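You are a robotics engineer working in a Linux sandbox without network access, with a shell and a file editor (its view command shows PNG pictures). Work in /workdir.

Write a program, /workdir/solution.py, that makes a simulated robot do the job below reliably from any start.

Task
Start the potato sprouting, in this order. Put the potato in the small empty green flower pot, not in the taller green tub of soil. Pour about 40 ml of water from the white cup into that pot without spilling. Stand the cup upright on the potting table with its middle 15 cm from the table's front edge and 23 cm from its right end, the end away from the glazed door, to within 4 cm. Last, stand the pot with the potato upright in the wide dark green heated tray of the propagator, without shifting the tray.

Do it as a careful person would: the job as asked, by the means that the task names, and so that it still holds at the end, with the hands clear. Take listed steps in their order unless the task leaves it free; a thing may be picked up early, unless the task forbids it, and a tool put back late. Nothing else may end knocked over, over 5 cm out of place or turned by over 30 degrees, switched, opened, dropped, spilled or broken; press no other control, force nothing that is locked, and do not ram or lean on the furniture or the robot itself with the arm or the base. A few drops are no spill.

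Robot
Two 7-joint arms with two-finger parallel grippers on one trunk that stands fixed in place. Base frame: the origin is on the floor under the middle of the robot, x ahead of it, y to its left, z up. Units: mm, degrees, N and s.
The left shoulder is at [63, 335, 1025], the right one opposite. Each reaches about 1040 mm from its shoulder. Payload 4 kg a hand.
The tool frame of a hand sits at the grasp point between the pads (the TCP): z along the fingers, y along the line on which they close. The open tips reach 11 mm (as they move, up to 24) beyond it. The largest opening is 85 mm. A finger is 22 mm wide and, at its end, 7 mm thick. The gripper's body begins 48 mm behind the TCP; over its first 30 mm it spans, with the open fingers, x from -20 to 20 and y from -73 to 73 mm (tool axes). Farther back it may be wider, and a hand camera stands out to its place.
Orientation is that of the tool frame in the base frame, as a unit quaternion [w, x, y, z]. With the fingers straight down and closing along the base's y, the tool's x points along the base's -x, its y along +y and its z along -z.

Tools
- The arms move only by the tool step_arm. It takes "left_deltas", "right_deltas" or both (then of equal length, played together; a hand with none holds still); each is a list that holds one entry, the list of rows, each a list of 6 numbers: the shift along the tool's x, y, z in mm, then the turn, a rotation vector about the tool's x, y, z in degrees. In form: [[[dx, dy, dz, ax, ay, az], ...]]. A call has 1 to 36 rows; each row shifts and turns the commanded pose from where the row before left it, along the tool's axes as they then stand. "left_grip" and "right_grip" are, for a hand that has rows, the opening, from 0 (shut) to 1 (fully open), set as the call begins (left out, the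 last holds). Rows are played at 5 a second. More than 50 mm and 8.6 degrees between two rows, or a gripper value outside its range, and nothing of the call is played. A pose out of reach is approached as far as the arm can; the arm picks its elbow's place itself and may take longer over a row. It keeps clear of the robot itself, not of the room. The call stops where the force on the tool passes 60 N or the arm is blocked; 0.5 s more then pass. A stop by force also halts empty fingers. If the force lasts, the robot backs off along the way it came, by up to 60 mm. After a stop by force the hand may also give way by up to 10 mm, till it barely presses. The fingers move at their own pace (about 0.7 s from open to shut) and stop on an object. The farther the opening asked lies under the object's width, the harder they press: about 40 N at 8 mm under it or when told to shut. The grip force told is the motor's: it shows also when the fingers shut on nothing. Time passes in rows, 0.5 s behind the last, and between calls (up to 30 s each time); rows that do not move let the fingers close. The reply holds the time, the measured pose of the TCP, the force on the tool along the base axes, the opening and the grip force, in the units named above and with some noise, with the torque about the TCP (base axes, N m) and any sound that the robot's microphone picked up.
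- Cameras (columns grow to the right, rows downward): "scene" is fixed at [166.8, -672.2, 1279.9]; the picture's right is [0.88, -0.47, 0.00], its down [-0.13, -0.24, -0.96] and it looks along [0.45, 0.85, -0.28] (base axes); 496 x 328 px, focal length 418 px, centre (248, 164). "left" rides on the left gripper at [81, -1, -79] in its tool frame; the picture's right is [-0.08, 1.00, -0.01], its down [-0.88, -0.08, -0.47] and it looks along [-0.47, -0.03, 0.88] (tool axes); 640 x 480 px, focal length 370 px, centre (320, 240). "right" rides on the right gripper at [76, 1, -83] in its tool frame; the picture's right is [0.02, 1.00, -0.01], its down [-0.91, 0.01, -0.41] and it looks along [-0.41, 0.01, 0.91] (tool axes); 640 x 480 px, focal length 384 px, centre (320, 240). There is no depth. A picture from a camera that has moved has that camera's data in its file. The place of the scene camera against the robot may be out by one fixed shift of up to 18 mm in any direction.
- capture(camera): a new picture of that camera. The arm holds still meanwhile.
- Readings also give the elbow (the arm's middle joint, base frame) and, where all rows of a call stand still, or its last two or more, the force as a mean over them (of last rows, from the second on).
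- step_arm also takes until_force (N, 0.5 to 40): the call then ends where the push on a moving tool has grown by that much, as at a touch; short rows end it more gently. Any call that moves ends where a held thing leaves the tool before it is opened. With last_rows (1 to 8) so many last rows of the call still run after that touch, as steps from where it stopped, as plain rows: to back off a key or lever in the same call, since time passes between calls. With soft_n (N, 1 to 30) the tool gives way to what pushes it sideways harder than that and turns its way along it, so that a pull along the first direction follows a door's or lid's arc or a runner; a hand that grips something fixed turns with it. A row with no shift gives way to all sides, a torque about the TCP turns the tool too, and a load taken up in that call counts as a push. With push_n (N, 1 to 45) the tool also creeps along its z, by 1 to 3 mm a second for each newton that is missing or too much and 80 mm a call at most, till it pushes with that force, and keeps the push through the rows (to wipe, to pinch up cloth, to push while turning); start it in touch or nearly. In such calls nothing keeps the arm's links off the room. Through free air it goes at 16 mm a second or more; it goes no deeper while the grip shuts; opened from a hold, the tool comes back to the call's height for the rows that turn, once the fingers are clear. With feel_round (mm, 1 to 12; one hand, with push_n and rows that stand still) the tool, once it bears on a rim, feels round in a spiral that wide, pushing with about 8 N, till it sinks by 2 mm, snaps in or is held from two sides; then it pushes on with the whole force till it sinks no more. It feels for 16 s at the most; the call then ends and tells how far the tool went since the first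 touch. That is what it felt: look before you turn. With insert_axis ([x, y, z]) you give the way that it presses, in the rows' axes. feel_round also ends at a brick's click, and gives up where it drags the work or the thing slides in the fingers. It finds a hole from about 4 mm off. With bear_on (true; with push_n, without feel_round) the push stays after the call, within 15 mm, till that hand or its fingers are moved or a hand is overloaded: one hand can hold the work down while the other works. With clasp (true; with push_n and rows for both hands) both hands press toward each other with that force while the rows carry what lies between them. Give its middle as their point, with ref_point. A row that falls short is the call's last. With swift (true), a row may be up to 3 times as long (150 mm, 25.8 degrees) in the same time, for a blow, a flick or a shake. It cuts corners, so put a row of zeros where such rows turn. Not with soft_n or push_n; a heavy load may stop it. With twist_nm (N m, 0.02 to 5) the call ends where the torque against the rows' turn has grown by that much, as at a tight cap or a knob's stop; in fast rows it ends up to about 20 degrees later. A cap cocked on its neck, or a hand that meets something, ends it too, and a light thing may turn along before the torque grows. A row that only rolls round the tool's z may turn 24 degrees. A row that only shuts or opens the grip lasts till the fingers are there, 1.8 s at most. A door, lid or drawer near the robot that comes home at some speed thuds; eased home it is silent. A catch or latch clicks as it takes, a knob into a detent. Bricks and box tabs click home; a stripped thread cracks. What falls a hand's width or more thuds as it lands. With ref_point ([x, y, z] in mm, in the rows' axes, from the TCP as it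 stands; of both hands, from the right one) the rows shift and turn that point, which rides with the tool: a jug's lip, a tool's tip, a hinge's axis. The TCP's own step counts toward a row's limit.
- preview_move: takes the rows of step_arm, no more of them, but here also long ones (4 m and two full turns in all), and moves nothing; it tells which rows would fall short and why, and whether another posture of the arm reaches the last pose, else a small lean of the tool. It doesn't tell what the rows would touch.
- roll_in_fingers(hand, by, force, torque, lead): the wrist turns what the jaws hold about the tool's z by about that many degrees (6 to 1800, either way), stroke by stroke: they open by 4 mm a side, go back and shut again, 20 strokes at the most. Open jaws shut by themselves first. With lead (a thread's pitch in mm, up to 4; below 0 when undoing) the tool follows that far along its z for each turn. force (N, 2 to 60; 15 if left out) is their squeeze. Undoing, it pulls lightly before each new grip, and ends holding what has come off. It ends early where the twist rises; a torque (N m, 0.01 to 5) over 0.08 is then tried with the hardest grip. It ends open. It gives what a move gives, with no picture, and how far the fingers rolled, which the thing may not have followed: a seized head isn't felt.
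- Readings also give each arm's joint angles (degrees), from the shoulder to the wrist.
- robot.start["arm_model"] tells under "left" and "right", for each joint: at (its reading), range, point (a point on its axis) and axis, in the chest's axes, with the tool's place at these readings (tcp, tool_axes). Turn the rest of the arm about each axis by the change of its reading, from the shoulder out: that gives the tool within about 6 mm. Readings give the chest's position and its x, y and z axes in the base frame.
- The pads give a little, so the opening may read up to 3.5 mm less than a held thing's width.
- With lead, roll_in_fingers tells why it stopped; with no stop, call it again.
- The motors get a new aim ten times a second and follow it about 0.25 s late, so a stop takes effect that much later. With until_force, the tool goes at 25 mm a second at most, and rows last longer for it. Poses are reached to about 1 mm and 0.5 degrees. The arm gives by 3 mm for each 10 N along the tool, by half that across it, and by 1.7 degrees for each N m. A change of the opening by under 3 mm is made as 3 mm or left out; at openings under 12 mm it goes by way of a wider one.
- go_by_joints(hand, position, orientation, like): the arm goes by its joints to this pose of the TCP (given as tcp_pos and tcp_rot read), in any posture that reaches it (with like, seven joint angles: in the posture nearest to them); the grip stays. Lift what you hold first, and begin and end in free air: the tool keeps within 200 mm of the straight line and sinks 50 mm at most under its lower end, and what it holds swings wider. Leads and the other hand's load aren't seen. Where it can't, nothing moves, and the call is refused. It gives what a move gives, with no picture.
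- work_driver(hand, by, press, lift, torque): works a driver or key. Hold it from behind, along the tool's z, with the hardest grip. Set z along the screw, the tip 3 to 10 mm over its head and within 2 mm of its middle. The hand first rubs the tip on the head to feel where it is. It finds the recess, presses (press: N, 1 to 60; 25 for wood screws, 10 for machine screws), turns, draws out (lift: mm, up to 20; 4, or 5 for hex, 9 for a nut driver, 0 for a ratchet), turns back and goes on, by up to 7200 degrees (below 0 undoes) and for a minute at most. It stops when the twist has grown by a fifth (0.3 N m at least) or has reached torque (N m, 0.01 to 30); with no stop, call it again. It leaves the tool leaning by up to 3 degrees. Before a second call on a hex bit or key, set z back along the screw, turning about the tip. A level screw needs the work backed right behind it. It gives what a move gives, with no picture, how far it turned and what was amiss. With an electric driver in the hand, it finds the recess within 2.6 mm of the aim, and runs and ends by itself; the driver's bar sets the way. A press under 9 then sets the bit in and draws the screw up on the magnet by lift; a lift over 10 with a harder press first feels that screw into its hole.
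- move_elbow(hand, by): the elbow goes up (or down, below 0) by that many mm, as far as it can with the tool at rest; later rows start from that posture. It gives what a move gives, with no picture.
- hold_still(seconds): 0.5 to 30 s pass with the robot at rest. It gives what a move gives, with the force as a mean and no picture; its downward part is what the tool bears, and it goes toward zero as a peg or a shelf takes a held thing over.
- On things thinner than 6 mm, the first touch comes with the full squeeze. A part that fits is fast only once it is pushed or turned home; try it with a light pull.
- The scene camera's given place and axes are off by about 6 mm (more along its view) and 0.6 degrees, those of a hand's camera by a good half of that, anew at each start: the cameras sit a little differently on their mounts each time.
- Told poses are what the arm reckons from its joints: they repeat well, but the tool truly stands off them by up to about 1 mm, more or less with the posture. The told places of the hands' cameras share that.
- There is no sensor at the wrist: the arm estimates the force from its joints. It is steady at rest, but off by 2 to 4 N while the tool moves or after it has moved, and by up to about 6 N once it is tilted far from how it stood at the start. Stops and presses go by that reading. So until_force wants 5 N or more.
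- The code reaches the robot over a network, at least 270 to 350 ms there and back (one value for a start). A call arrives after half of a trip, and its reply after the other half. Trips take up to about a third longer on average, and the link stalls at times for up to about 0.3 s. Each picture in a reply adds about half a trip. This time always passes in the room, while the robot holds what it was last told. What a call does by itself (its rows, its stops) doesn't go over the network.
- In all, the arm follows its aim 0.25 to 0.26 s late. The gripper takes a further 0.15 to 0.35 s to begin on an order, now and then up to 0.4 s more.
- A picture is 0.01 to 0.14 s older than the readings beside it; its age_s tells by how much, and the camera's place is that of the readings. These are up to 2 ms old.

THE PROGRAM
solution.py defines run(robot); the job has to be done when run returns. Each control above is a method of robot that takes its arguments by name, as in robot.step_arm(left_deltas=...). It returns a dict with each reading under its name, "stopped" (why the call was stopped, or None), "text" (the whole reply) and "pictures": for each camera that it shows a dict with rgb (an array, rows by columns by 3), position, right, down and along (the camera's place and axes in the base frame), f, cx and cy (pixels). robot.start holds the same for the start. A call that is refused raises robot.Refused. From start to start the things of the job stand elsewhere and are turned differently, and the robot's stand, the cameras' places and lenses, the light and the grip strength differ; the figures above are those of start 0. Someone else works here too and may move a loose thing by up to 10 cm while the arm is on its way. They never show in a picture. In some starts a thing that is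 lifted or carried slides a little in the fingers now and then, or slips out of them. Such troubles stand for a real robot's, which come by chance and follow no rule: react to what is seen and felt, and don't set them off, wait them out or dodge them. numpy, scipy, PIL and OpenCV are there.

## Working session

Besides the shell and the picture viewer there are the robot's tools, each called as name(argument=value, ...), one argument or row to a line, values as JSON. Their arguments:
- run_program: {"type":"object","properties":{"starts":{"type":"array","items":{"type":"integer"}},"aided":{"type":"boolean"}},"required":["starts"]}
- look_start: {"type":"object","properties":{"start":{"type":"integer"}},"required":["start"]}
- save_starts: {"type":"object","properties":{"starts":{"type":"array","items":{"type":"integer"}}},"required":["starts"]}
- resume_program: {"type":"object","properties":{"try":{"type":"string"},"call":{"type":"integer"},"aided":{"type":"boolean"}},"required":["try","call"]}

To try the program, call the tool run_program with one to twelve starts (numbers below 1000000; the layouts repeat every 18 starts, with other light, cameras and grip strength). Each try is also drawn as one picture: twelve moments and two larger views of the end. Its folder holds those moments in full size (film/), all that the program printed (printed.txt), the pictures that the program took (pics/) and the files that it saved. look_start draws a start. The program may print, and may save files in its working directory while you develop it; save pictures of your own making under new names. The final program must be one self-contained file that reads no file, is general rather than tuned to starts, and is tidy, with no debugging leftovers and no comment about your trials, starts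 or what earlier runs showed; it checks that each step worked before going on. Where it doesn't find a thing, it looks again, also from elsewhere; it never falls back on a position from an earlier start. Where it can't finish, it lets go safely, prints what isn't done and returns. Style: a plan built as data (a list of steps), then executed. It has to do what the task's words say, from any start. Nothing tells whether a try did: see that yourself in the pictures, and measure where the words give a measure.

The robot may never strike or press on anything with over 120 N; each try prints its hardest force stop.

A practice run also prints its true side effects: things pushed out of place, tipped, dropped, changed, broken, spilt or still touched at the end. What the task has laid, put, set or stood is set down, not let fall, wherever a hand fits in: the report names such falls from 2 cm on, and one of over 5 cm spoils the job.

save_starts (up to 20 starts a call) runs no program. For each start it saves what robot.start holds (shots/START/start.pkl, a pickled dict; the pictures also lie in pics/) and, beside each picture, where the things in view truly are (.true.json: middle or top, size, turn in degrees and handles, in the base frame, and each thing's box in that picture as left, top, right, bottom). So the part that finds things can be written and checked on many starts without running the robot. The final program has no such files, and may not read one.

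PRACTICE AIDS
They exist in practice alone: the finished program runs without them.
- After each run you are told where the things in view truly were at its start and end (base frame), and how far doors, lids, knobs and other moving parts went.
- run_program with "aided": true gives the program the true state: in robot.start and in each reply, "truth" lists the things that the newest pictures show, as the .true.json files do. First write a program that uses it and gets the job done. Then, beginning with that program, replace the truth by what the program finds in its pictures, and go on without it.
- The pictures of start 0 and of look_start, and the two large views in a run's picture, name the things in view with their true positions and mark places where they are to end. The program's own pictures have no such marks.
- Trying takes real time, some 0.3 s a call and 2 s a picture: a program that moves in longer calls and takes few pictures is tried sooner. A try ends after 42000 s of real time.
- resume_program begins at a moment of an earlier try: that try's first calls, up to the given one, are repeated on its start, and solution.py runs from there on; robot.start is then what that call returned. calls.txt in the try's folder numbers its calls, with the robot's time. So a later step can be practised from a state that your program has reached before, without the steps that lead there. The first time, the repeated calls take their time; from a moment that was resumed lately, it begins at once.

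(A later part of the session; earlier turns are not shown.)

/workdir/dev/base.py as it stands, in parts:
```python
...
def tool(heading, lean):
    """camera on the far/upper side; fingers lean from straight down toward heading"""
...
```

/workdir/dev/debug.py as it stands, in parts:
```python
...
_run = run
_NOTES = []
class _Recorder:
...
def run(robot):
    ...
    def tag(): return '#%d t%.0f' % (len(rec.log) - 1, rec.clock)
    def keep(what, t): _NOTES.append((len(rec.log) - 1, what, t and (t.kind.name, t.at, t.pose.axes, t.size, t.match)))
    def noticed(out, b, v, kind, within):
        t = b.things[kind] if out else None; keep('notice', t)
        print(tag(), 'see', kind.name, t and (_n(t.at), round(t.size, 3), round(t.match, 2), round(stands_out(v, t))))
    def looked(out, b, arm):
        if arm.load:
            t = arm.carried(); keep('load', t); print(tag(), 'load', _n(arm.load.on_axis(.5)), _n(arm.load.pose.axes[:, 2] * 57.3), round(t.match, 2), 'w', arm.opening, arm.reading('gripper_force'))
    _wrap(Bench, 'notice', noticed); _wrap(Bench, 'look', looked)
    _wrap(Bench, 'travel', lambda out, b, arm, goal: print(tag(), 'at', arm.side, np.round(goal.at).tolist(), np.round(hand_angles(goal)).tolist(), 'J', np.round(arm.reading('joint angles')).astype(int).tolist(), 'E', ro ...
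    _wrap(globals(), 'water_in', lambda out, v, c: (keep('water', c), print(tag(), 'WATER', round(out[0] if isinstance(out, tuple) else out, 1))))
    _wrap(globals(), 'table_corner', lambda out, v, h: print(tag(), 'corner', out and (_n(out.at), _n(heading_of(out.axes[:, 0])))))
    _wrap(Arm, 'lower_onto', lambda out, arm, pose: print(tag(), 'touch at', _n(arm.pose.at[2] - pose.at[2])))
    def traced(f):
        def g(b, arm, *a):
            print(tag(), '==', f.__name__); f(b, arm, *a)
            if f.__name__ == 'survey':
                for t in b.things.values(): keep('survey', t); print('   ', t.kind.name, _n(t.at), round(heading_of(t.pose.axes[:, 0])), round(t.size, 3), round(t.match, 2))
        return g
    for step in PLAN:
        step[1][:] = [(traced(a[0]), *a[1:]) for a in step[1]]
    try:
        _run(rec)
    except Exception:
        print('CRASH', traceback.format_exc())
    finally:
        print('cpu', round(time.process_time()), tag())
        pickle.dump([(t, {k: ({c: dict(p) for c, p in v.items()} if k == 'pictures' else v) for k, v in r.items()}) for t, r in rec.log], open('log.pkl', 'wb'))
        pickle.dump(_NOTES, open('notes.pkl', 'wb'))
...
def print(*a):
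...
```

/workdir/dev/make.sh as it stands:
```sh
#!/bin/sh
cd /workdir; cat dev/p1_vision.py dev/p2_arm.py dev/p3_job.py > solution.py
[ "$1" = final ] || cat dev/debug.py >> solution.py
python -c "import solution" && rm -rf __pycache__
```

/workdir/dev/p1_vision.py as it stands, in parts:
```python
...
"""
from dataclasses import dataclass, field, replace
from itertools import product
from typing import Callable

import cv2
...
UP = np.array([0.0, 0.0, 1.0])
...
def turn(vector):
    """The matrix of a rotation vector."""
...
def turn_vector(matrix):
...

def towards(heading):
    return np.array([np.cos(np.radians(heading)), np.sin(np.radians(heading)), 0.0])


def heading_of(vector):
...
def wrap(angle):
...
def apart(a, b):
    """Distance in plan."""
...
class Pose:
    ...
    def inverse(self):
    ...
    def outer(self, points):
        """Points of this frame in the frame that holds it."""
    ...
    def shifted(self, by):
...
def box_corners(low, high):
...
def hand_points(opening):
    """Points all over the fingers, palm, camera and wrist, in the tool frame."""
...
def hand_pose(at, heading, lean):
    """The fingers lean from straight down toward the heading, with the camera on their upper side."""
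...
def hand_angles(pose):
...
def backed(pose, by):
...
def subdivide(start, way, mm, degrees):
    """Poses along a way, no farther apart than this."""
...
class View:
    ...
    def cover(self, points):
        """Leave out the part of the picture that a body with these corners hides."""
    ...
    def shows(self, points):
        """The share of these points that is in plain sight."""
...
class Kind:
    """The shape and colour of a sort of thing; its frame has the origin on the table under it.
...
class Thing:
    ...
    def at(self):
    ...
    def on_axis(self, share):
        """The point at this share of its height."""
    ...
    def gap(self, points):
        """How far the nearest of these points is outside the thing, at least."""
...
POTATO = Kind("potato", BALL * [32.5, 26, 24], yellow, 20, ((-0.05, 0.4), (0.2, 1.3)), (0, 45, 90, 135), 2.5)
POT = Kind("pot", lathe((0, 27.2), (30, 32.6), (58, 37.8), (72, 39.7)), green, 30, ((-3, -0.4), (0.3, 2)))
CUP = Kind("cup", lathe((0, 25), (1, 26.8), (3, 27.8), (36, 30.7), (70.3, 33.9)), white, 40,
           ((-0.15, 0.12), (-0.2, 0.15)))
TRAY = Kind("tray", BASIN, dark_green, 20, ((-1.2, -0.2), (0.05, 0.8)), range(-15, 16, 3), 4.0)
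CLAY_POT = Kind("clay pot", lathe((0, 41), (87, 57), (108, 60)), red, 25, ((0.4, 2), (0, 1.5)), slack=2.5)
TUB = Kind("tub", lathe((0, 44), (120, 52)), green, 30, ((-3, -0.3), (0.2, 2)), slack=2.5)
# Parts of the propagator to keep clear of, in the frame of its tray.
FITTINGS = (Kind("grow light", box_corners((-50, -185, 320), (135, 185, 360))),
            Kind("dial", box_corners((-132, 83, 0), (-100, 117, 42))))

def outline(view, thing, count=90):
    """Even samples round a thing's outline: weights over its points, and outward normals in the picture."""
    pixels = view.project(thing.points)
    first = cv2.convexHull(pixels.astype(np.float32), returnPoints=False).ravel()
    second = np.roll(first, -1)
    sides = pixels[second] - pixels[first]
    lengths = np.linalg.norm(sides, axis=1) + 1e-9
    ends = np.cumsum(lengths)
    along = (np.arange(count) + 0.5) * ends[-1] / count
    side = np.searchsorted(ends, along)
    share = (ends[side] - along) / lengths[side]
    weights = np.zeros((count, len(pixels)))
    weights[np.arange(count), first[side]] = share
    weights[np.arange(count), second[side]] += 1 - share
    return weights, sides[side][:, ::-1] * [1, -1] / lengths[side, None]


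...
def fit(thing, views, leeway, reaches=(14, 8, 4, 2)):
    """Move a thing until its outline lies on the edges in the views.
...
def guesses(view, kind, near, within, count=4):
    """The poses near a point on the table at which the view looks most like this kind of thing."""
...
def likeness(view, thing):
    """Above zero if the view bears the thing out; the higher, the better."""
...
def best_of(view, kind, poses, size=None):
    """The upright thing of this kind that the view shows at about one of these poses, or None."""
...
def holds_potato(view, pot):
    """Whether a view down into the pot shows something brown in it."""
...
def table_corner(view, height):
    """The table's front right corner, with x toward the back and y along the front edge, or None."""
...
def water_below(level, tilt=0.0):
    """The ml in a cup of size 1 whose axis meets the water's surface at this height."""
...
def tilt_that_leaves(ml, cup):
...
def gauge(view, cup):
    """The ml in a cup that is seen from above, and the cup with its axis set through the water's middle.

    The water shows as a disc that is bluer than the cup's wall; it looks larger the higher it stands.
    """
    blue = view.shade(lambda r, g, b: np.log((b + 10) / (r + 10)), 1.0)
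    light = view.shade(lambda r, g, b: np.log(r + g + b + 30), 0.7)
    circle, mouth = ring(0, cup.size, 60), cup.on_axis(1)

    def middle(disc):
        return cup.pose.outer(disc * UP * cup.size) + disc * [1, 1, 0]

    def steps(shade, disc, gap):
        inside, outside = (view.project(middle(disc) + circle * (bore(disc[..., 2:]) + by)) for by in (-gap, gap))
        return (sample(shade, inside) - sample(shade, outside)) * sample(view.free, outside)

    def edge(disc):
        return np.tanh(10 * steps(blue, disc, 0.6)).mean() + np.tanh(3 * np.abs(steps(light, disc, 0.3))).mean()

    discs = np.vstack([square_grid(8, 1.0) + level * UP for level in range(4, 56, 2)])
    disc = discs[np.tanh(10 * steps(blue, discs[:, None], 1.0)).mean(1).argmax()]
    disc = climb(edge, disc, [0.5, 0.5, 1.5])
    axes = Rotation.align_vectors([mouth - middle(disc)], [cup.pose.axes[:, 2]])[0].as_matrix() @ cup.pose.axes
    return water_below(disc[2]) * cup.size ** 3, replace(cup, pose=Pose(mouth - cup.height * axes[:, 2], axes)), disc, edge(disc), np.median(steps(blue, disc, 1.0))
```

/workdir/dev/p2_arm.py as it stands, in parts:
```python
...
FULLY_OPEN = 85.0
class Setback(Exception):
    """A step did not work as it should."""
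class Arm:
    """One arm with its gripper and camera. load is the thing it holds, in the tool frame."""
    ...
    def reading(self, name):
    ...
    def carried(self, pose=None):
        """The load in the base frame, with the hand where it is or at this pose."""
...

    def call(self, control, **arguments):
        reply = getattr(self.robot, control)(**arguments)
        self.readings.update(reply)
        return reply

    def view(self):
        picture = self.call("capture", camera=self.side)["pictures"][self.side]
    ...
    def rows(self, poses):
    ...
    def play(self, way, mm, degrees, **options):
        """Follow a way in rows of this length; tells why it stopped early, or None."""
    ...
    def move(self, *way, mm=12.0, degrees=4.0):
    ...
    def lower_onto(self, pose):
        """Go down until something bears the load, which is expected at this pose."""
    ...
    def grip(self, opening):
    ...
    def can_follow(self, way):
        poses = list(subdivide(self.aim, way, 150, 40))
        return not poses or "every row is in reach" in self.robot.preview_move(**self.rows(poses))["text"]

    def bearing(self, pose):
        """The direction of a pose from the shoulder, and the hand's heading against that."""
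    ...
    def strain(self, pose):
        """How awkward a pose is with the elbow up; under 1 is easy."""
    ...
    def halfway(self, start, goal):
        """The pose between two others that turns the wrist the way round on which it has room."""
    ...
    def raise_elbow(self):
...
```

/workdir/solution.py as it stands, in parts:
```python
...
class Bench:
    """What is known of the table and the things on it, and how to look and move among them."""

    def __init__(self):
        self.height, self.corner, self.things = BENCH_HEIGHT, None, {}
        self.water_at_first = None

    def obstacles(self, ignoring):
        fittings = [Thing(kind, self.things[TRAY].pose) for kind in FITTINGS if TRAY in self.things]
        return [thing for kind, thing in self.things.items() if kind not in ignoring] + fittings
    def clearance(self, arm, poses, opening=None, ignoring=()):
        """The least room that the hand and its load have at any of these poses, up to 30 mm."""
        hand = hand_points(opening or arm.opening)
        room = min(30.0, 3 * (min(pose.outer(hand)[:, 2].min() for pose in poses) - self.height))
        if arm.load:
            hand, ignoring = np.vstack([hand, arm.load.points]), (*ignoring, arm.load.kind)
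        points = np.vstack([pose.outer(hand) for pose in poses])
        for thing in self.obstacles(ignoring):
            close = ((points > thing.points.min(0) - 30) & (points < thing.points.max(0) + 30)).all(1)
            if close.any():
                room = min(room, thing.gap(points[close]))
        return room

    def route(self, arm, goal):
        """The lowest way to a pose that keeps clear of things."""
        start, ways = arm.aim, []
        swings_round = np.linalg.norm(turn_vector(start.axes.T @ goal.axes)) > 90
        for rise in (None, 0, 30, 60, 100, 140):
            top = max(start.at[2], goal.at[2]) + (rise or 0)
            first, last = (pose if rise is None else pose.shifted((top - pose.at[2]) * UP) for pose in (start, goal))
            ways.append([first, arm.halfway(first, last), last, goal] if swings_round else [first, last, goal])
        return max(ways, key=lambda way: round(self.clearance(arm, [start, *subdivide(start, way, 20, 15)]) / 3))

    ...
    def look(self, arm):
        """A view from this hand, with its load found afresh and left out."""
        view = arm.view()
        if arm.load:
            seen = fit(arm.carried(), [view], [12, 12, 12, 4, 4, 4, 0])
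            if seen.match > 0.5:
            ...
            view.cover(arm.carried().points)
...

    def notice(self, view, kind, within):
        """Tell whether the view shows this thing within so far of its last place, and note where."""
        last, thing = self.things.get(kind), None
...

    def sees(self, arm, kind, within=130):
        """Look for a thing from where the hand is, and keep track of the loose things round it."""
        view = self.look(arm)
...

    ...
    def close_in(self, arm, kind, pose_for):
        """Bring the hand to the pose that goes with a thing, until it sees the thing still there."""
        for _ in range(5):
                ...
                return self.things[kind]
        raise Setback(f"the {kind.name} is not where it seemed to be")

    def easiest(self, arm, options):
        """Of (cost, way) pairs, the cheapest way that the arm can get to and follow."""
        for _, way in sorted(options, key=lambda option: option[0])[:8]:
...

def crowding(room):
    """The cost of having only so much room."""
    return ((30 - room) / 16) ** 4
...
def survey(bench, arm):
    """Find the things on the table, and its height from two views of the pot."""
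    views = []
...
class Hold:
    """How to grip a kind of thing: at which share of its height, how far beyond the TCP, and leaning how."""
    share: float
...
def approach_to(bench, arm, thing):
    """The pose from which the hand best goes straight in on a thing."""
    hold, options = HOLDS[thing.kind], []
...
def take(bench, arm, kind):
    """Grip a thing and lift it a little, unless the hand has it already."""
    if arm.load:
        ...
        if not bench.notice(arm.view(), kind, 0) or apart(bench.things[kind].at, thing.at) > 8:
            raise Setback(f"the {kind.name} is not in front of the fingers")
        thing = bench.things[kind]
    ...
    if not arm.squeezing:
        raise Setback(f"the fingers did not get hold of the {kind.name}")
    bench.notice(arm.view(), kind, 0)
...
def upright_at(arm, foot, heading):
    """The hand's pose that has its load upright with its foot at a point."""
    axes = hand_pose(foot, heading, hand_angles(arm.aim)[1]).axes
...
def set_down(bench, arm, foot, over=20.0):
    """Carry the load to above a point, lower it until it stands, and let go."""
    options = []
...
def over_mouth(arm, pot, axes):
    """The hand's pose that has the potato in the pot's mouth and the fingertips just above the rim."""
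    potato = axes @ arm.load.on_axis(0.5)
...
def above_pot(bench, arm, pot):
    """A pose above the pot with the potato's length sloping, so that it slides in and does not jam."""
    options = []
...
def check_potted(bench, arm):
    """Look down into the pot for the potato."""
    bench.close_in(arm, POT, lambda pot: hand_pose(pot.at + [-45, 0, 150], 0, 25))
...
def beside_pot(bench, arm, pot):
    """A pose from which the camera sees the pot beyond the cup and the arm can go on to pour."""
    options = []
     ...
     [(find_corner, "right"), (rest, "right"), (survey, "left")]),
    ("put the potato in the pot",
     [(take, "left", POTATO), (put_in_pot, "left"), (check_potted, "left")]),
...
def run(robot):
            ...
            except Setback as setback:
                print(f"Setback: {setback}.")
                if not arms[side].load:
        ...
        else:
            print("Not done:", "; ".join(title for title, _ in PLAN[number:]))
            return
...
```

View /tmp/m.png

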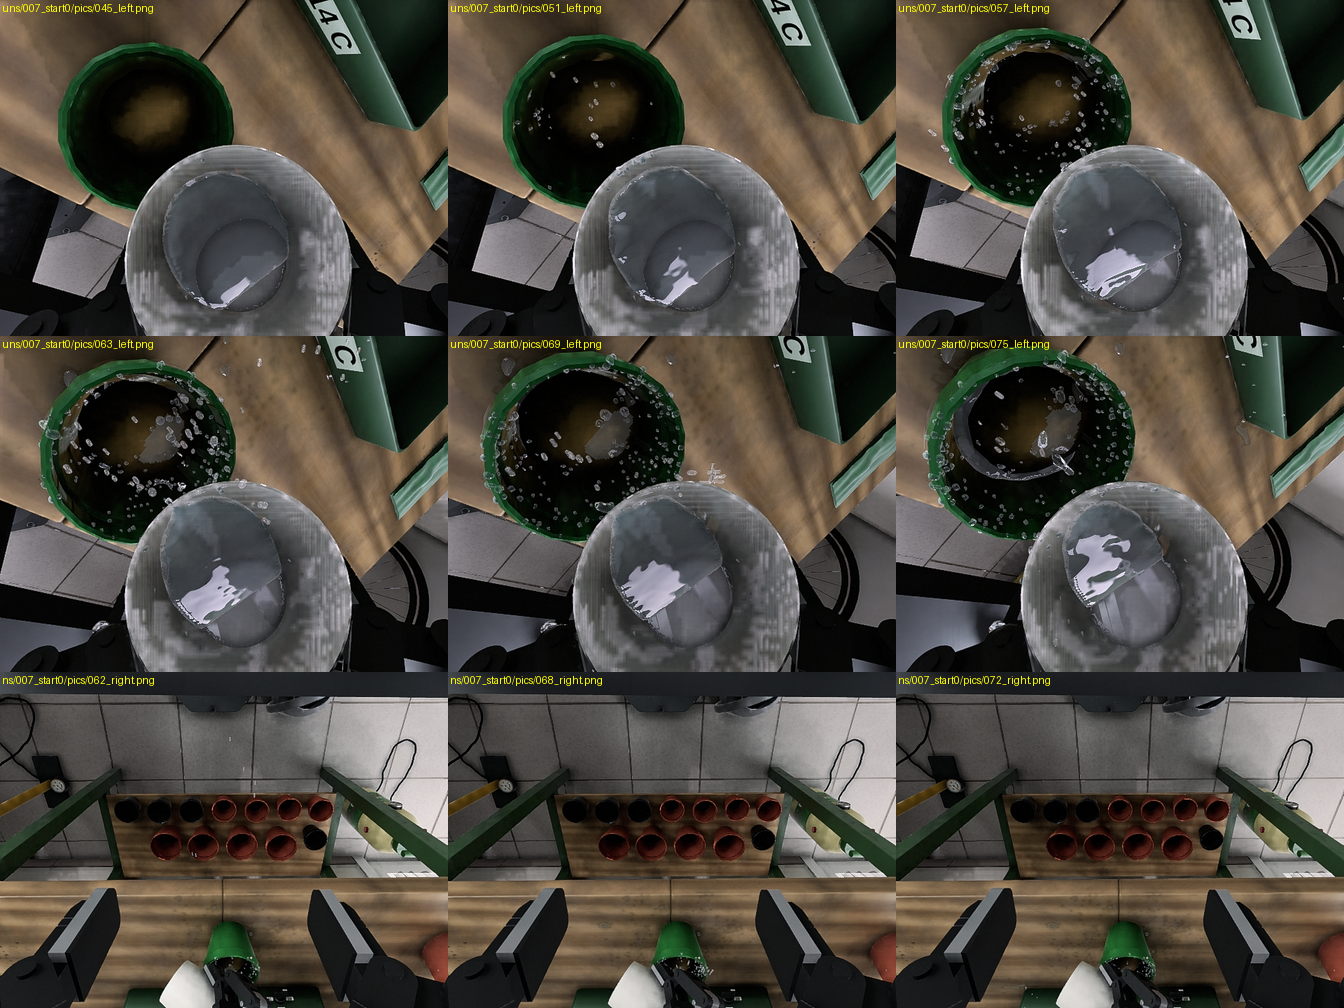

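```bash
cd /workdir; python - <<'E'
s=open('dev/p1_vision.py').read()
a=s.index("    axes = Rotation.align_vectors([mouth")
s=s[:a]+'''    if np.median(steps(blue, disc, 1.0)) < 0.04:
        return 0.0, cup
    axes = swing(cup.pose.axes[:, 2], mouth - middle(disc)) @ cup.pose.axes
    return water_below(disc[2]) * cup.size ** 3, replace(cup, pose=Pose(mouth - cup.height * axes[:, 2], axes))
'''
s=s.replace('''def towards(''','''def swing(direction, onto):
    """The least turn that takes one direction onto another."""
    return Rotation.align_vectors([onto], [direction])[0].as_matrix()


def towards(''')
a=s.index("FITTINGS = "); b=s.index("def outline")
s=s[:a]+'''FITTINGS = (Kind("front wall", box_corners((-107, -181, 0), (-100, 181, 49))),
            Kind("back wall", box_corners((100, -181, 0), (107, 181, 75))),
            Kind("left wall", box_corners((-107, 174, 0), (107, 181, 49))),
            Kind("right wall", box_corners((-107, -181, 0), (107, -174, 49))),
            Kind("dial", box_corners((-135, 83, 0), (-100, 117, 42))),
            Kind("grow light", box_corners((-55, -185, 315), (135, 185, 360))))


'''+s[b:]
open('dev/p1_vision.py','w').write(s)

s=open('dev/p2_arm.py').read()
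s+='''
    def unwind(self):
        """Take the twist out of the upper arm, with the hand staying where it is."""
        swivel, pitch, twist, *others = self.reading("joint angles")
        like = [wrap(swivel - twist), float(pitch * np.cos(np.radians(twist))), 0.0, *others]
        self.call("go_by_joints", hand=self.side, position=self.reading("tcp_pos"),
                  orientation=self.reading("tcp_rot"), like=like)
        self.aim = self.pose
'''
s=s.replace('''        reply = getattr(self.robot, control)(**arguments)
''','''        try:
            reply = getattr(self.robot, control)(**arguments)
        except self.robot.Refused as refusal:
            raise Setback(f"{control} was refused: {refusal}") from refusal
''').replace('self.robot.preview_move(**self.rows(poses))','self.call("preview_move", **self.rows(poses))')
open('dev/p2_arm.py','w').write(s)
E
cat > dev/p3_job.py <<'E'


# ---------------------------------------------------------------- the bench

BENCH_HEIGHT = 900.0   # a first guess, from which the cameras measure the true height
LOOSE = (POTATO, POT, CUP)
LOOKOUTS = ((480, 210, 25), (490, -20, 0), (440, -160, -25), (400, 60, 0))   # x, y, heading for the left hand


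class Bench:
    """What is known of the table and the things on it, and how to look and move among them."""

    def __init__(self):
        self.height, self.corner_view, self.things = BENCH_HEIGHT, None, {}
        self.water = []   # the ml in the cup, each time it was gauged

    def obstacles(self, ignoring):
        fittings = [Thing(kind, self.things[TRAY].pose) for kind in FITTINGS if TRAY in self.things]
        return [thing for kind, thing in self.things.items() if kind not in (*ignoring, TRAY)] + fittings

    def clearance(self, arm, poses, opening=None, ignoring=()):
        """The least room that the hand and its load have at any of these poses, up to 30 mm."""
        hand = hand_points(opening or arm.opening)
        room = min(30.0, 3 * (min(pose.outer(hand)[:, 2].min() for pose in poses) - self.height))
        if arm.load:
            hand, ignoring = np.vstack([hand, arm.load.points]), (*ignoring, arm.load.kind)
        points = np.vstack([pose.outer(hand) for pose in poses])
        for thing in self.obstacles(ignoring):
            close = ((points > thing.points.min(0) - 30) & (points < thing.points.max(0) + 30)).all(1)
            if close.any():
                room = min(room, thing.gap(points[close]))
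        return room

    def route(self, arm, goal):
        """The lowest way to a pose that keeps clear of things."""
        start, ways = arm.aim, []
        swings_round = np.linalg.norm(turn_vector(start.axes.T @ goal.axes)) > 90
        for rise in (None, 0, 25, 48, 75, 105, 140):
            top = max(start.at[2], goal.at[2]) + (rise or 0)
            first, last = (pose if rise is None else pose.shifted((top - pose.at[2]) * UP) for pose in (start, goal))
            ways.append([first, arm.halfway(first, last), last, goal] if swings_round else [first, last, goal])
        rooms = [self.clearance(arm, [start, *subdivide(start, way, 15, 10)]) for way in ways]
        enough = min(max(rooms) - 2, 16 if arm.load else 28)
        return next(way for way, room in zip(ways, rooms) if room >= enough)

    def travel(self, arm, goal):
        mm, degrees = (15, 4) if arm.load else (35, 8)
        arm.move(*self.route(arm, goal), mm=mm, degrees=degrees)
        arm.raise_elbow()

    def easiest(self, arm, options):
        """Of (cost, way) pairs, the cheapest way that the arm can get to and follow."""
        for _, way in sorted(options, key=lambda option: option[0])[:12]:
            if arm.can_follow(self.route(arm, way[0]) + way[1:]):
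                return way
        raise Setback(f"the {arm.side} arm has no clear way there")

    def look(self, arm):
        """A view from this hand, with its load found afresh and left out."""
        view = arm.view()
        if arm.load:
            seen = fit(arm.carried(), [view], [12, 12, 12, 4, 4, 4, 0])
            if seen.match > 0.5:
                arm.hold(seen)
            view.cover(arm.carried().points)
        return view

    def notice(self, view, kind, within):
        """Tell whether the view shows this thing within so far of its last place, and note where."""
        last, thing = self.things.get(kind), None
        if last:
            thing = best_of(view, kind, [last.pose])
        if within and not (thing and thing.match > 0.85):
            near = np.r_[(last.at if last else view.tool.at)[:2], self.height]
            thing = best_of(view, kind, guesses(view, kind, near, within) + ([thing.pose] if thing else []))
        if thing:
            self.things[kind] = thing
        return thing is not None

    def still_there(self, view, thing):
        return self.notice(view, thing.kind, 0) and apart(self.things[thing.kind].at, thing.at) < 8

    def sees(self, arm, kind, within=130):
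        """Look for a thing from where the hand is, and keep track of the loose things round it."""
        view = self.look(arm)
        for other in LOOSE:
            standing = other in self.things and not (arm.load and arm.load.kind is other)
            if other is not kind and standing and view.shows(self.things[other].points) > 0.8:
                self.notice(view, other, 130)
        return self.notice(view, kind, within)

    def lookouts(self, arm):
        """Poses from which a hand overlooks the table; a cup or pot in it stays upright."""
        lean = hand_angles(arm.aim)[1] if arm.load and arm.load.kind is not POTATO else 37
        return [hand_pose([x, y * arm.outward, self.height + 300], heading * arm.outward, lean)
                for x, y, heading in LOOKOUTS]

    def search(self, arm, kind):
        for pose in sorted(self.lookouts(arm), key=lambda pose: apart(pose.at, self.things[kind].at)):
            self.travel(arm, pose)
            if self.sees(arm, kind, within=440):
                return
        raise Setback(f"the {kind.name} is nowhere to be seen on the table")

    def find(self, arm, kind):
        if not self.sees(arm, kind):
            self.search(arm, kind)
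        return self.things[kind]

    def close_in(self, arm, kind, pose_for):
        """Bring the hand to the pose that goes with a thing, until it sees the thing still there."""
        for _ in range(5):
            expected = self.things[kind]
            self.travel(arm, pose_for(self, arm, expected))
            if not self.sees(arm, kind):
                self.search(arm, kind)
            elif apart(self.things[kind].at, expected.at) < 12:
                return self.things[kind]
        raise Setback(f"the {kind.name} is not where it seemed to be")


def crowding(room):
    """The cost of having only so much room."""
    return ((30 - room) / 16) ** 4


# ---------------------------------------------------------------- looking round

def rest(bench, arm):
    """Wait high over the arm's own end of the table."""
    bench.travel(arm, hand_pose([470, 410 * arm.outward, bench.height + 320], 0, 15))


def limber_up(bench, arm):
    if abs(arm.reading("joint angles")[2]) > 70 and not arm.load:
        rest(bench, arm)
        arm.unwind()


def view_corner(bench, arm):
    """Keep a view of the table's front right corner."""
    rest(bench, arm)
    for pose in [arm.aim.shifted(by) for by in ([0, 0, 0], [30, 100, 0], [-70, -40, 0])]:
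        bench.travel(arm, pose)
        bench.corner_view = arm.view()
        if table_corner(bench.corner_view, bench.height):
            return rest(bench, arm)
    bench.corner_view = None


def corner_seen(bench, arm):
    return bench.corner_view is not None


def survey(bench, arm):
    """Find the things on the table, and its height from two views of the pot."""
    views, of_pot = [], []
    for pose in bench.lookouts(arm):
        bench.travel(arm, pose)
        views.append(arm.view())
        if bench.notice(views[-1], POT, 280):
            of_pot.append(views[-1])
        if len(of_pot) < 2:
            continue
        pot = fit(bench.things[POT], of_pot[-2:], [30, 30, 40, 0, 0, 0, 0.03])
        if pot.match < 0.7:
            continue
        bench.height, bench.things = pot.at[2], {POT: pot}
        for kind in (POTATO, CUP, TRAY, CLAY_POT, TUB):
            seen = [(view, best_of(view, kind, guesses(view, kind, pot.at + [80, 100, 0], 360))) for view in views]
            rated = [(likeness(view, thing) * view.shows(thing.points), thing) for view, thing in seen if thing]
            if rated:
                bench.things[kind] = max(rated, key=lambda pair: pair[0])[1]
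        if all_found(bench, arm):
            return


def all_found(bench, arm):
    return all(kind in bench.things for kind in (*LOOSE, TRAY))


# ---------------------------------------------------------------- taking and standing things

@dataclass
class Hold:
    """How to grip a kind of thing: at which share of its height, how far beyond the TCP, and leaning how."""
    share: float
    beyond: float
    width: float
    leans: tuple
    opening: float = FULLY_OPEN


HOLDS = {POTATO: Hold(0.5, 12, 52, (40, 30, 20, 10, 0, -15), opening=74),
         CUP: Hold(0.6, 4, 64, (50, 44, 36)),
         POT: Hold(0.61, 9, 74, (42, 34, 26))}
STAND_OFF = 80.0


def grasp_of(thing, axes):
    hold = HOLDS[thing.kind]
    return backed(Pose(thing.on_axis(hold.share), axes), hold.beyond)


def approach_to(bench, arm, thing):
    """The pose from which the hand best goes straight in on a thing."""
    hold, options = HOLDS[thing.kind], []
    for askew, lean in product(range(0, 360, 15), hold.leans):
        grasp = grasp_of(thing, hand_pose(thing.at, heading_of(thing.pose.axes[:, 0]) + askew, lean).axes)
        way = [backed(grasp, STAND_OFF), backed(grasp, 30), grasp]
        cost = max(map(arm.strain, way)) + (hold.leans[0] - lean) / 30
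        if thing.kind is POTATO:
            cost += 4 * np.sin(np.radians(askew)) ** 2
        else:
            cost += (arm.bearing(grasp)[1] / 90) ** 2
        room = bench.clearance(arm, way, hold.opening, ignoring=[thing.kind]) if cost < 8 else 0
        if room > 2:
            options.append((cost + crowding(room), way))
    return bench.easiest(arm, options)[0]


def take(bench, arm, kind):
    """Grip a thing and lift it a little, unless the hand has it already."""
    if arm.load:
        return
    hold = HOLDS[kind]
    limber_up(bench, arm)
    arm.grip(hold.opening)
    thing = bench.close_in(arm, kind, approach_to)
    for short in (40, 0):
        grasp = grasp_of(thing, arm.aim.axes)
        arm.move(backed(grasp, short + 25), backed(grasp, short))
        if not bench.still_there(arm.view(), thing):
            raise Setback(f"the {kind.name} is not in front of the fingers")
        thing = bench.things[kind]
    arm.grip(hold.width * thing.size - 7)
    if not arm.squeezing:
        raise Setback(f"the fingers did not get hold of the {kind.name}")
    bench.notice(arm.view(), kind, 0)
    arm.hold(bench.things[kind])
    arm.move(arm.aim.shifted(20 * UP), mm=6)
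    bench.look(arm)


def upright_at(arm, foot, heading):
    """The hand's pose that has its load upright with its foot at a point."""
    axes = hand_pose(foot, heading, hand_angles(arm.aim)[1]).axes
    axes = swing(axes @ arm.load.pose.axes[:, 2], UP) @ axes
    return Pose(foot - axes @ arm.load.pose.at, axes)


def draw_back(bench, arm):
    """Open an empty hand and take it away from the things on the table."""
    if not arm.load:
        arm.grip(FULLY_OPEN)
        if arm.aim.at[2] < bench.height + 130:
            arm.move(backed(arm.aim, STAND_OFF + 10))


def set_down(bench, arm, foot):
    """Carry the load to above a point, lower it until it stands, and let go."""
    options = []
    for heading in range(-90, 91, 15):
        pose = upright_at(arm, foot, heading)
        way = [pose.shifted(20 * UP), pose, backed(pose, STAND_OFF + 10)]
        room = bench.clearance(arm, way[:2], FULLY_OPEN)
        options.append((max(map(arm.strain, way)) + (arm.bearing(pose)[1] / 90) ** 2 + crowding(room), way))
    above = bench.easiest(arm, options)[0]
    bench.travel(arm, above)
    bench.look(arm)
    pose = upright_at(arm, foot, hand_angles(above)[0])
    arm.move(pose.shifted(14 * UP), mm=8)
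    arm.lower_onto(pose)
    bench.things[arm.load.kind], arm.load = replace(arm.load, pose=Pose(foot)), None
    draw_back(bench, arm)


def cup_place(bench):
    return table_corner(bench.corner_view, bench.height).outer([CUP_FROM_FRONT, CUP_FROM_RIGHT, 0])


def tray_floor(bench):
    return bench.things[TRAY].at + 4 * UP


def stand(bench, arm, place):
    set_down(bench, arm, place(bench))


def stands_at(bench, arm, kind, place, within):
    return not arm.load and apart(bench.find(arm, kind).at, place(bench)) < within


# ---------------------------------------------------------------- potting

def in_mouth(arm, pot, axes):
    """The hand's pose that has the potato in the pot's mouth and the fingertips just above the rim."""
    potato = axes @ arm.load.on_axis(0.5)
    tips = (hand_points(arm.opening) @ axes.T)[:, 2].min()
    return Pose(pot.on_axis(1) - [potato[0], potato[1], tips - 3], axes)


def above_mouth(bench, arm, pot):
    """A pose above the pot with the potato's length sloping, so that it slides in and does not jam."""
    options = []
    for heading, lean in product(range(-120, 91, 15), range(-35, 36, 5)):
        pose = in_mouth(arm, pot, hand_pose(pot.at, heading, lean).axes)
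        way = [pose.shifted(50 * UP), pose]
        slope = np.degrees(np.arcsin(abs(arm.carried(pose).pose.axes[2, 0])))
        cost = arm.strain(pose) + (arm.bearing(pose)[1] / 90) ** 2 + abs(lean) / 40 + max(38 - slope, 0) / 10
        if cost < 5:
            options.append((cost + crowding(bench.clearance(arm, way, ignoring=[POT])), way))
    return bench.easiest(arm, options)[0]


def put_in_pot(bench, arm):
    pot = bench.close_in(arm, POT, above_mouth)
    pose = in_mouth(arm, pot, arm.aim.axes)
    arm.move(pose.shifted(30 * UP), pose.shifted(12 * UP), mm=8)
    arm.play([pose], 1.5, 2.0, until_force=6)
    if not bench.still_there(bench.look(arm), pot):
        arm.move(pose.shifted(50 * UP))
        raise Setback("the pot is not under the potato")
    bench.things[POTATO], arm.load = replace(arm.load, pose=pot.pose), None
    arm.grip(arm.opening + 6)
    arm.move(arm.aim.shifted(60 * UP), mm=10)


def over_pot(bench, arm, pot):
    heading = heading_of(pot.at - arm.shoulder)
    return hand_pose(pot.at + 150 * UP - 35 * towards(heading), heading, 25)


def potted(bench, arm):
    """Look down into the pot for the potato."""
    if arm.load:
        return False
    pot = bench.close_in(arm, POT, over_pot)
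    if not holds_potato(arm.view(), pot):
        return False
    bench.things.pop(POTATO, None)
    return True


def potted_in_tray(bench, arm):
    return stands_at(bench, arm, POT, tray_floor, 60) and holds_potato(arm.view(), bench.things[POT])


# ---------------------------------------------------------------- pouring

LIP_ASIDE = 30.0   # the cup is tipped this far to the left of the hand's heading


def pouring_pose(arm, pot, upright, tilt):
    """The hand's pose that tips the cup out of an upright pose, with its lip low over the pot's middle."""
    cup, ahead = arm.carried(upright), towards(hand_angles(upright)[0] + LIP_ASIDE)
    wall = np.radians(tilt + 5)
    lip = pot.on_axis(1) + (10 + min(pot.radius / np.tan(wall), cup.height * np.cos(wall))) * UP
    righted = Pose(-cup.radius * ahead, swing(cup.pose.axes[:, 2], UP)) @ upright.shifted(-cup.on_axis(1))
    return Pose(lip, turn(tilt * np.cross(UP, ahead))) @ righted


def beside_pot(bench, arm, pot):
    """A pose from which the camera sees the pot beyond the cup and the arm can go on to pour."""
    options = []
    for heading in range(-80, 71, 15):
        way = [pouring_pose(arm, pot, upright_at(arm, pot.at, heading), tilt) for tilt in (0, 30, 55, 80)]
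        way.insert(0, way[0].shifted(-60 * towards(heading)))
        options.append((max(map(arm.strain, way)) + crowding(bench.clearance(arm, way, ignoring=[POT])), way))
    return bench.easiest(arm, options)[0]


def tip_cup(bench, arm, pot, first, last):
    """Tip the cup a degree at a time for as long as the pot is seen under it, then right it."""
    upright = arm.aim
    arm.move(*[pouring_pose(arm, pot, upright, tilt) for tilt in np.linspace(0, first, 7)], mm=10, degrees=3)
    for tilt in np.linspace(first, last, int(last - first) + 2).tolist() + [last] * 3:
        arm.move(pouring_pose(arm, pot, upright, tilt))
        if not bench.still_there(bench.look(arm), pot):
            break
    arm.move(*[pouring_pose(arm, pot, upright, less) for less in np.linspace(tilt, 0, 12)[1:]], mm=15, degrees=8)


def pour(bench, arm):
    """Tip the cup until it can keep no more than should stay in it; gauge it before and after."""
    for _ in range(5):
        pot = bench.close_in(arm, POT, beside_pot)
        ml, cup = gauge(arm.view(), arm.carried())
        if not (ml or bench.water):
            raise Setback("no water is to be seen in the cup")
        arm.hold(cup)
        bench.water.append(ml)
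        if watered(bench, arm) or not ml:
            return
        stays = bench.water[0] - WATER_ML
        tip_cup(bench, arm, pot, tilt_that_leaves(ml, cup) - 3, tilt_that_leaves(stays, cup) + 1.5)


def watered(bench, arm):
    return bool(bench.water) and bench.water[0] - bench.water[-1] > WATER_ML - 4


# ---------------------------------------------------------------- the plan

@dataclass
class Step:
    """Actions, and the check that they worked; each is a function of bench and arm, with further arguments."""
    title: str
    hand: str
    actions: list
    check: tuple


WATER_ML, CUP_FROM_FRONT, CUP_FROM_RIGHT = 40.0, 150.0, 230.0
ATTEMPTS = 5

PLAN = [
    Step("find the table's front right corner", "right", [(view_corner,)], (corner_seen,)),
    Step("find the things on the table", "left", [(survey,)], (all_found,)),
    Step("put the potato in the pot", "left", [(take, POTATO), (put_in_pot,)], (potted,)),
    Step("pour the water into the pot", "left", [(take, CUP), (pour,)], (watered,)),
    Step("stand the cup at its place", "left", [(take, CUP), (stand, cup_place)], (stands_at, CUP, cup_place, 12)),
    Step("stand the pot in the tray", "right", [(take, POT), (stand, tray_floor)], (potted_in_tray,)),
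]


def attempt(bench, arm, *actions):
    """Do some actions and give the last one's result; after a setback, free the hand and give None."""
    try:
        return [action(bench, arm, *arguments) for action, *arguments in actions][-1]
    except Setback as setback:
        print(f"Setback: {setback}.")
        with suppress(Setback):
            draw_back(bench, arm)
        return None


def carry_out(step, bench, arm):
    for _ in range(ATTEMPTS):
        attempt(bench, arm, *step.actions)
        if attempt(bench, arm, step.check):
            return True
    return False


def withdraw(bench, arm):
    """Put back whatever the hand still holds, and take it out of the way."""
    if arm.load:
        attempt(bench, arm, (set_down, bench.things[arm.load.kind].at))
    if not arm.load:
        attempt(bench, arm, (rest,))


def run(robot):
    bench, arms = Bench(), {side: Arm(robot, side) for side in ("left", "right")}
    to_do = list(PLAN)
    while to_do:
        arm = arms[to_do[0].hand]
        if not carry_out(to_do[0], bench, arm):
            withdraw(bench, arm)
            print("Not done:", "; ".join(step.title for step in to_do))
            return
        print("Done:", to_do.pop(0).title)
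        if not to_do or to_do[0].hand != arm.side:
            withdraw(bench, arm)
E
python - <<'E'
s=open('/workdir/dev/p2_arm.py').read()
s=s.replace('''    def call(self''','''    def hold(self, thing):
        """Note that this thing, as it now stands in the base frame, rides with the hand."""
        self.load = replace(thing, pose=self.pose.inverse() @ thing.pose)

    def call(self''')
open('/workdir/dev/p2_arm.py','w').write(s)
s=open('/workdir/dev/p1_vision.py').read()
s=s.replace("from dataclasses","from contextlib import suppress\nfrom dataclasses").replace("from typing import Callable\n","")
open('/workdir/dev/p1_vision.py','w').write(s)
s=open('/workdir/dev/debug.py').read()
s=s.replace("'water_in', lambda out, v, c: (keep('water', c), print(tag(), 'WATER', round(out[0] if isinstance(out, tuple) else out, 1)))","'gauge', lambda out, v, c: (keep('water', c), _W.append(round(float(out[0]), 1)), print(tag(), 'water', round(out[0], 1), 'tilt', round(c.pose.tilt, 1), round(out[1].pose.tilt, 1)))")
s=s.replace("_NOTES = []","_NOTES = []; _W = []").replace("round(time.process_time()), tag())","round(time.process_time()), tag(), 'water', _W)")
s=s.replace("step[1][:] = [(traced(a[0]), *a[1:]) for a in step[1]]","step.actions[:] = [(traced(a[0]), *a[1:]) for a in step.actions]").replace("round(t.size, 3), round(t.match, 2), round(stands","round(float(t.size), 3), round(t.match, 2), round(stands")
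open('/workdir/dev/debug.py','w').write(s)
E
dev/make.sh
```

```text
(no output)
```

run_program(
  starts=[1,2,3],
  aided=true,
)

```text
start 1: the program ran to its end; ended at 199 s after 131 calls; force stops 0; side effects: potato was dropped, not set down; picture: runs/010_start1/film.png
truly, at the start (base frame, mm): potato middle [514.0, 216.0, 924.0], turned 77.0 degrees; nursery pot middle [460.0, 93.0, 936.0], turned 21.0 degrees; degreaser cup middle [505.0, -65.0, 936.0], turned -55.0 degrees; potting table top top [474.0, 53.0, 900.0], turned -86.0 degrees; propagator tray top [713.0, 68.0, 904.0], turned -86.0 degrees; propagator heat dial middle [585.0, 160.0, 926.0], turned to 0.0 degrees (shut 0.0, open 180.0); clay pot middle [489.0, 442.0, 954.0], turned -75.0 degrees; heated propagator middle [723.0, 68.0, 1078.0], turned -86.0 degrees
truly, at the end (base frame, mm): nursery pot middle [712.0, 72.0, 940.0], turned -1.0 degrees; degreaser cup middle [550.0, -213.0, 936.0], turned -85.0 degrees; potting table top top [474.0, 53.0, 900.0], turned -86.0 degrees; propagator tray top [713.0, 68.0, 904.0], turned -86.0 degrees; clay pot middle [489.0, 442.0, 954.0], turned -75.0 degrees; key safe door middle [779.0, 449.0, 1303.0], turned to 0.0 degrees (shut 0.0, open 110.0); tub of potting soil middle [705.0, 446.0, 961.0], turned -60.0 degrees; propagator heat dial middle [585.0, 160.0, 926.0], turned to 0.0 degrees (shut 0.0, open 180.0); garden rag middle [737.0, -307.0, 902.0], its own corners [[644.0, -271.0, 901.0], [645.0, -272.0, 903.0], [822.0, -264.0, 903.0], [823.0, -262.0, 901.0]], 57% lying open; heated propagator middle [723.0, 68.0, 1078.0], turned -86.0 degrees
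truly, parts that move: propagator heat dial turns from 0 (shut) to 180 (open) degrees: 0 at the start, 0 to 0 on the way, 0 at the end; key safe door turns from 0 (shut) to 110 (open) degrees: 0 at the start, 0 to 0 on the way, 0 at the end
cpu 9 #131 t199 water [68.5, 21.1]

start 2: the program ran to its end; ended at 370 s after 244 calls; force stops 0; side effects: nursery pot tipped; spilled 4 ml or g; something was spilt; picture: runs/010_start2/film.png
truly, at the start (base frame, mm): potato middle [487.0, 165.0, 917.0], turned -169.0 degrees; nursery pot middle [477.0, 78.0, 929.0], turned -88.0 degrees; degreaser cup middle [499.0, -80.0, 928.0], turned 32.0 degrees; potting table top top [478.0, 48.0, 893.0], turned -88.0 degrees; propagator tray top [718.0, 54.0, 897.0], turned -88.0 degrees; grow light switch middle [678.0, -77.0, 1235.0], turned to -14.0 degrees (shut -14.0, open 14.0); propagator heat dial middle [593.0, 151.0, 919.0], turned to 0.0 degrees (shut 0.0, open 180.0); clay pot middle [508.0, 436.0, 947.0], turned -47.0 degrees; heated propagator middle [728.0, 55.0, 1071.0], turned -88.0 degrees
truly, at the end (base frame, mm): nursery pot middle [766.0, 82.0, 930.0], turned -49.0 degrees; degreaser cup middle [541.0, -221.0, 928.0], turned 5.0 degrees; potting table top top [478.0, 48.0, 893.0], turned -88.0 degrees; propagator tray top [718.0, 54.0, 897.0], turned -88.0 degrees; clay pot middle [508.0, 436.0, 947.0], turned -47.0 degrees; tub of potting soil middle [719.0, 431.0, 953.0], turned -29.0 degrees; propagator heat dial middle [593.0, 151.0, 919.0], turned to 0.0 degrees (shut 0.0, open 180.0); garden rag middle [728.0, -321.0, 895.0], its own corners [[637.0, -282.0, 894.0], [637.0, -283.0, 896.0], [815.0, -282.0, 896.0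], [816.0, -280.0, 894.0]], 57% lying open
truly, parts that move: grow light switch turns from -14 (shut) to 14 (open) degrees: -14 at the start, -14 to -14 on the way, -14 at the end; propagator heat dial turns from 0 (shut) to 180 (open) degrees: 0 at the start, 0 to 0 on the way, 0 at the end; chervil drawer slides from 0 (shut) to 115 (open) mm: 0 at the start, 0 to 0 on the way, 0 at the end; cress drawer slides from 0 (shut) to 115 (open) mm: 0 at the start, 0 to 0 on the way, 0 at the end; poppy drawer slides from 0 (shut) to 115 (open) mm: 0 at the start, 0 to 0 on the way, 0 at the end
Setback: the potato is not in front of the fingers.
Setback: the pot is nowhere to be seen on the table.
Setback: the pot is nowhere to be seen on the table.
Setback: the pot is nowhere to be seen on the table.
Setback: the pot is nowhere to be seen on the table.
Setback: the pot is nowhere to be seen on the table.
Setback: the pot is nowhere to be seen on the table.
Setback: the pot is nowhere to be seen on the table.
Setback: the pot is nowhere to be seen on the table.
Setback: the pot is nowhere to be seen on the table.
Not done: stand the pot in the tray
cpu 19 #244 t370 water [56.3, 18.1]

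start 3: the program ran to its end; ended at 208 s after 146 calls; force stops 0; side effects: none; picture: runs/010_start3/film.png
truly, at the start (base frame, mm): potato middle [594.0, 256.0, 923.0], turned 26.0 degrees; nursery pot middle [528.0, 70.0, 936.0], turned -92.0 degrees; degreaser cup middle [523.0, -89.0, 935.0], turned -160.0 degrees; potting table top top [527.0, 40.0, 900.0], turned -92.0 degrees; propagator tray top [767.0, 32.0, 904.0], turned -92.0 degrees; grow light switch middle [720.0, -96.0, 1242.0], turned to -14.0 degrees (shut -14.0, open 14.0); propagator heat dial middle [648.0, 136.0, 926.0], turned to 0.0 degrees (shut 0.0, open 180.0); clay pot middle [569.0, 412.0, 954.0], turned -117.0 degrees
truly, at the end (base frame, mm): nursery pot middle [766.0, 38.0, 940.0], turned -96.0 degrees; degreaser cup middle [575.0, -232.0, 935.0], turned 164.0 degrees; potting table top top [527.0, 40.0, 900.0], turned -92.0 degrees; propagator tray top [767.0, 32.0, 904.0], turned -92.0 degrees; clay pot middle [569.0, 412.0, 954.0], turned -117.0 degrees; key safe door middle [868.0, 406.0, 1303.0], turned to 0.0 degrees (shut 0.0, open 110.0); garden rag middle [755.0, -343.0, 901.0], its own corners [[667.0, -299.0, 901.0], [667.0, -300.0, 902.0], [845.0, -309.0, 902.0], [845.0, -307.0, 901.0]], 57% lying open; tub of potting soil middle [811.0, 409.0, 960.0], turned -149.0 degrees; propagator heat dial middle [649.0, 136.0, 926.0], turned to 0.0 degrees (shut 0.0, open 180.0); third code wheel middle [857.0, 358.0, 1430.0], turned to 0.0 degrees (shut 0.0, open 240.0)
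truly, parts that move: grow light switch turns from -14 (shut) to 14 (open) degrees: -14 at the start, -14 to -14 on the way, -14 at the end; propagator heat dial turns from 0 (shut) to 180 (open) degrees: 0 at the start, 0 to 0 on the way, 0 at the end; key safe door turns from 0 (shut) to 110 (open) degrees: 0 at the start, 0 to 0 on the way, 0 at the end; third code wheel turns from 0 (shut) to 240 (open) degrees: 0 at the start, 0 to 0 on the way, 0 at the end
Setback: the potato slipped out of the fingers.
cpu 10 #146 t208 water [76.9, 35.2]
```

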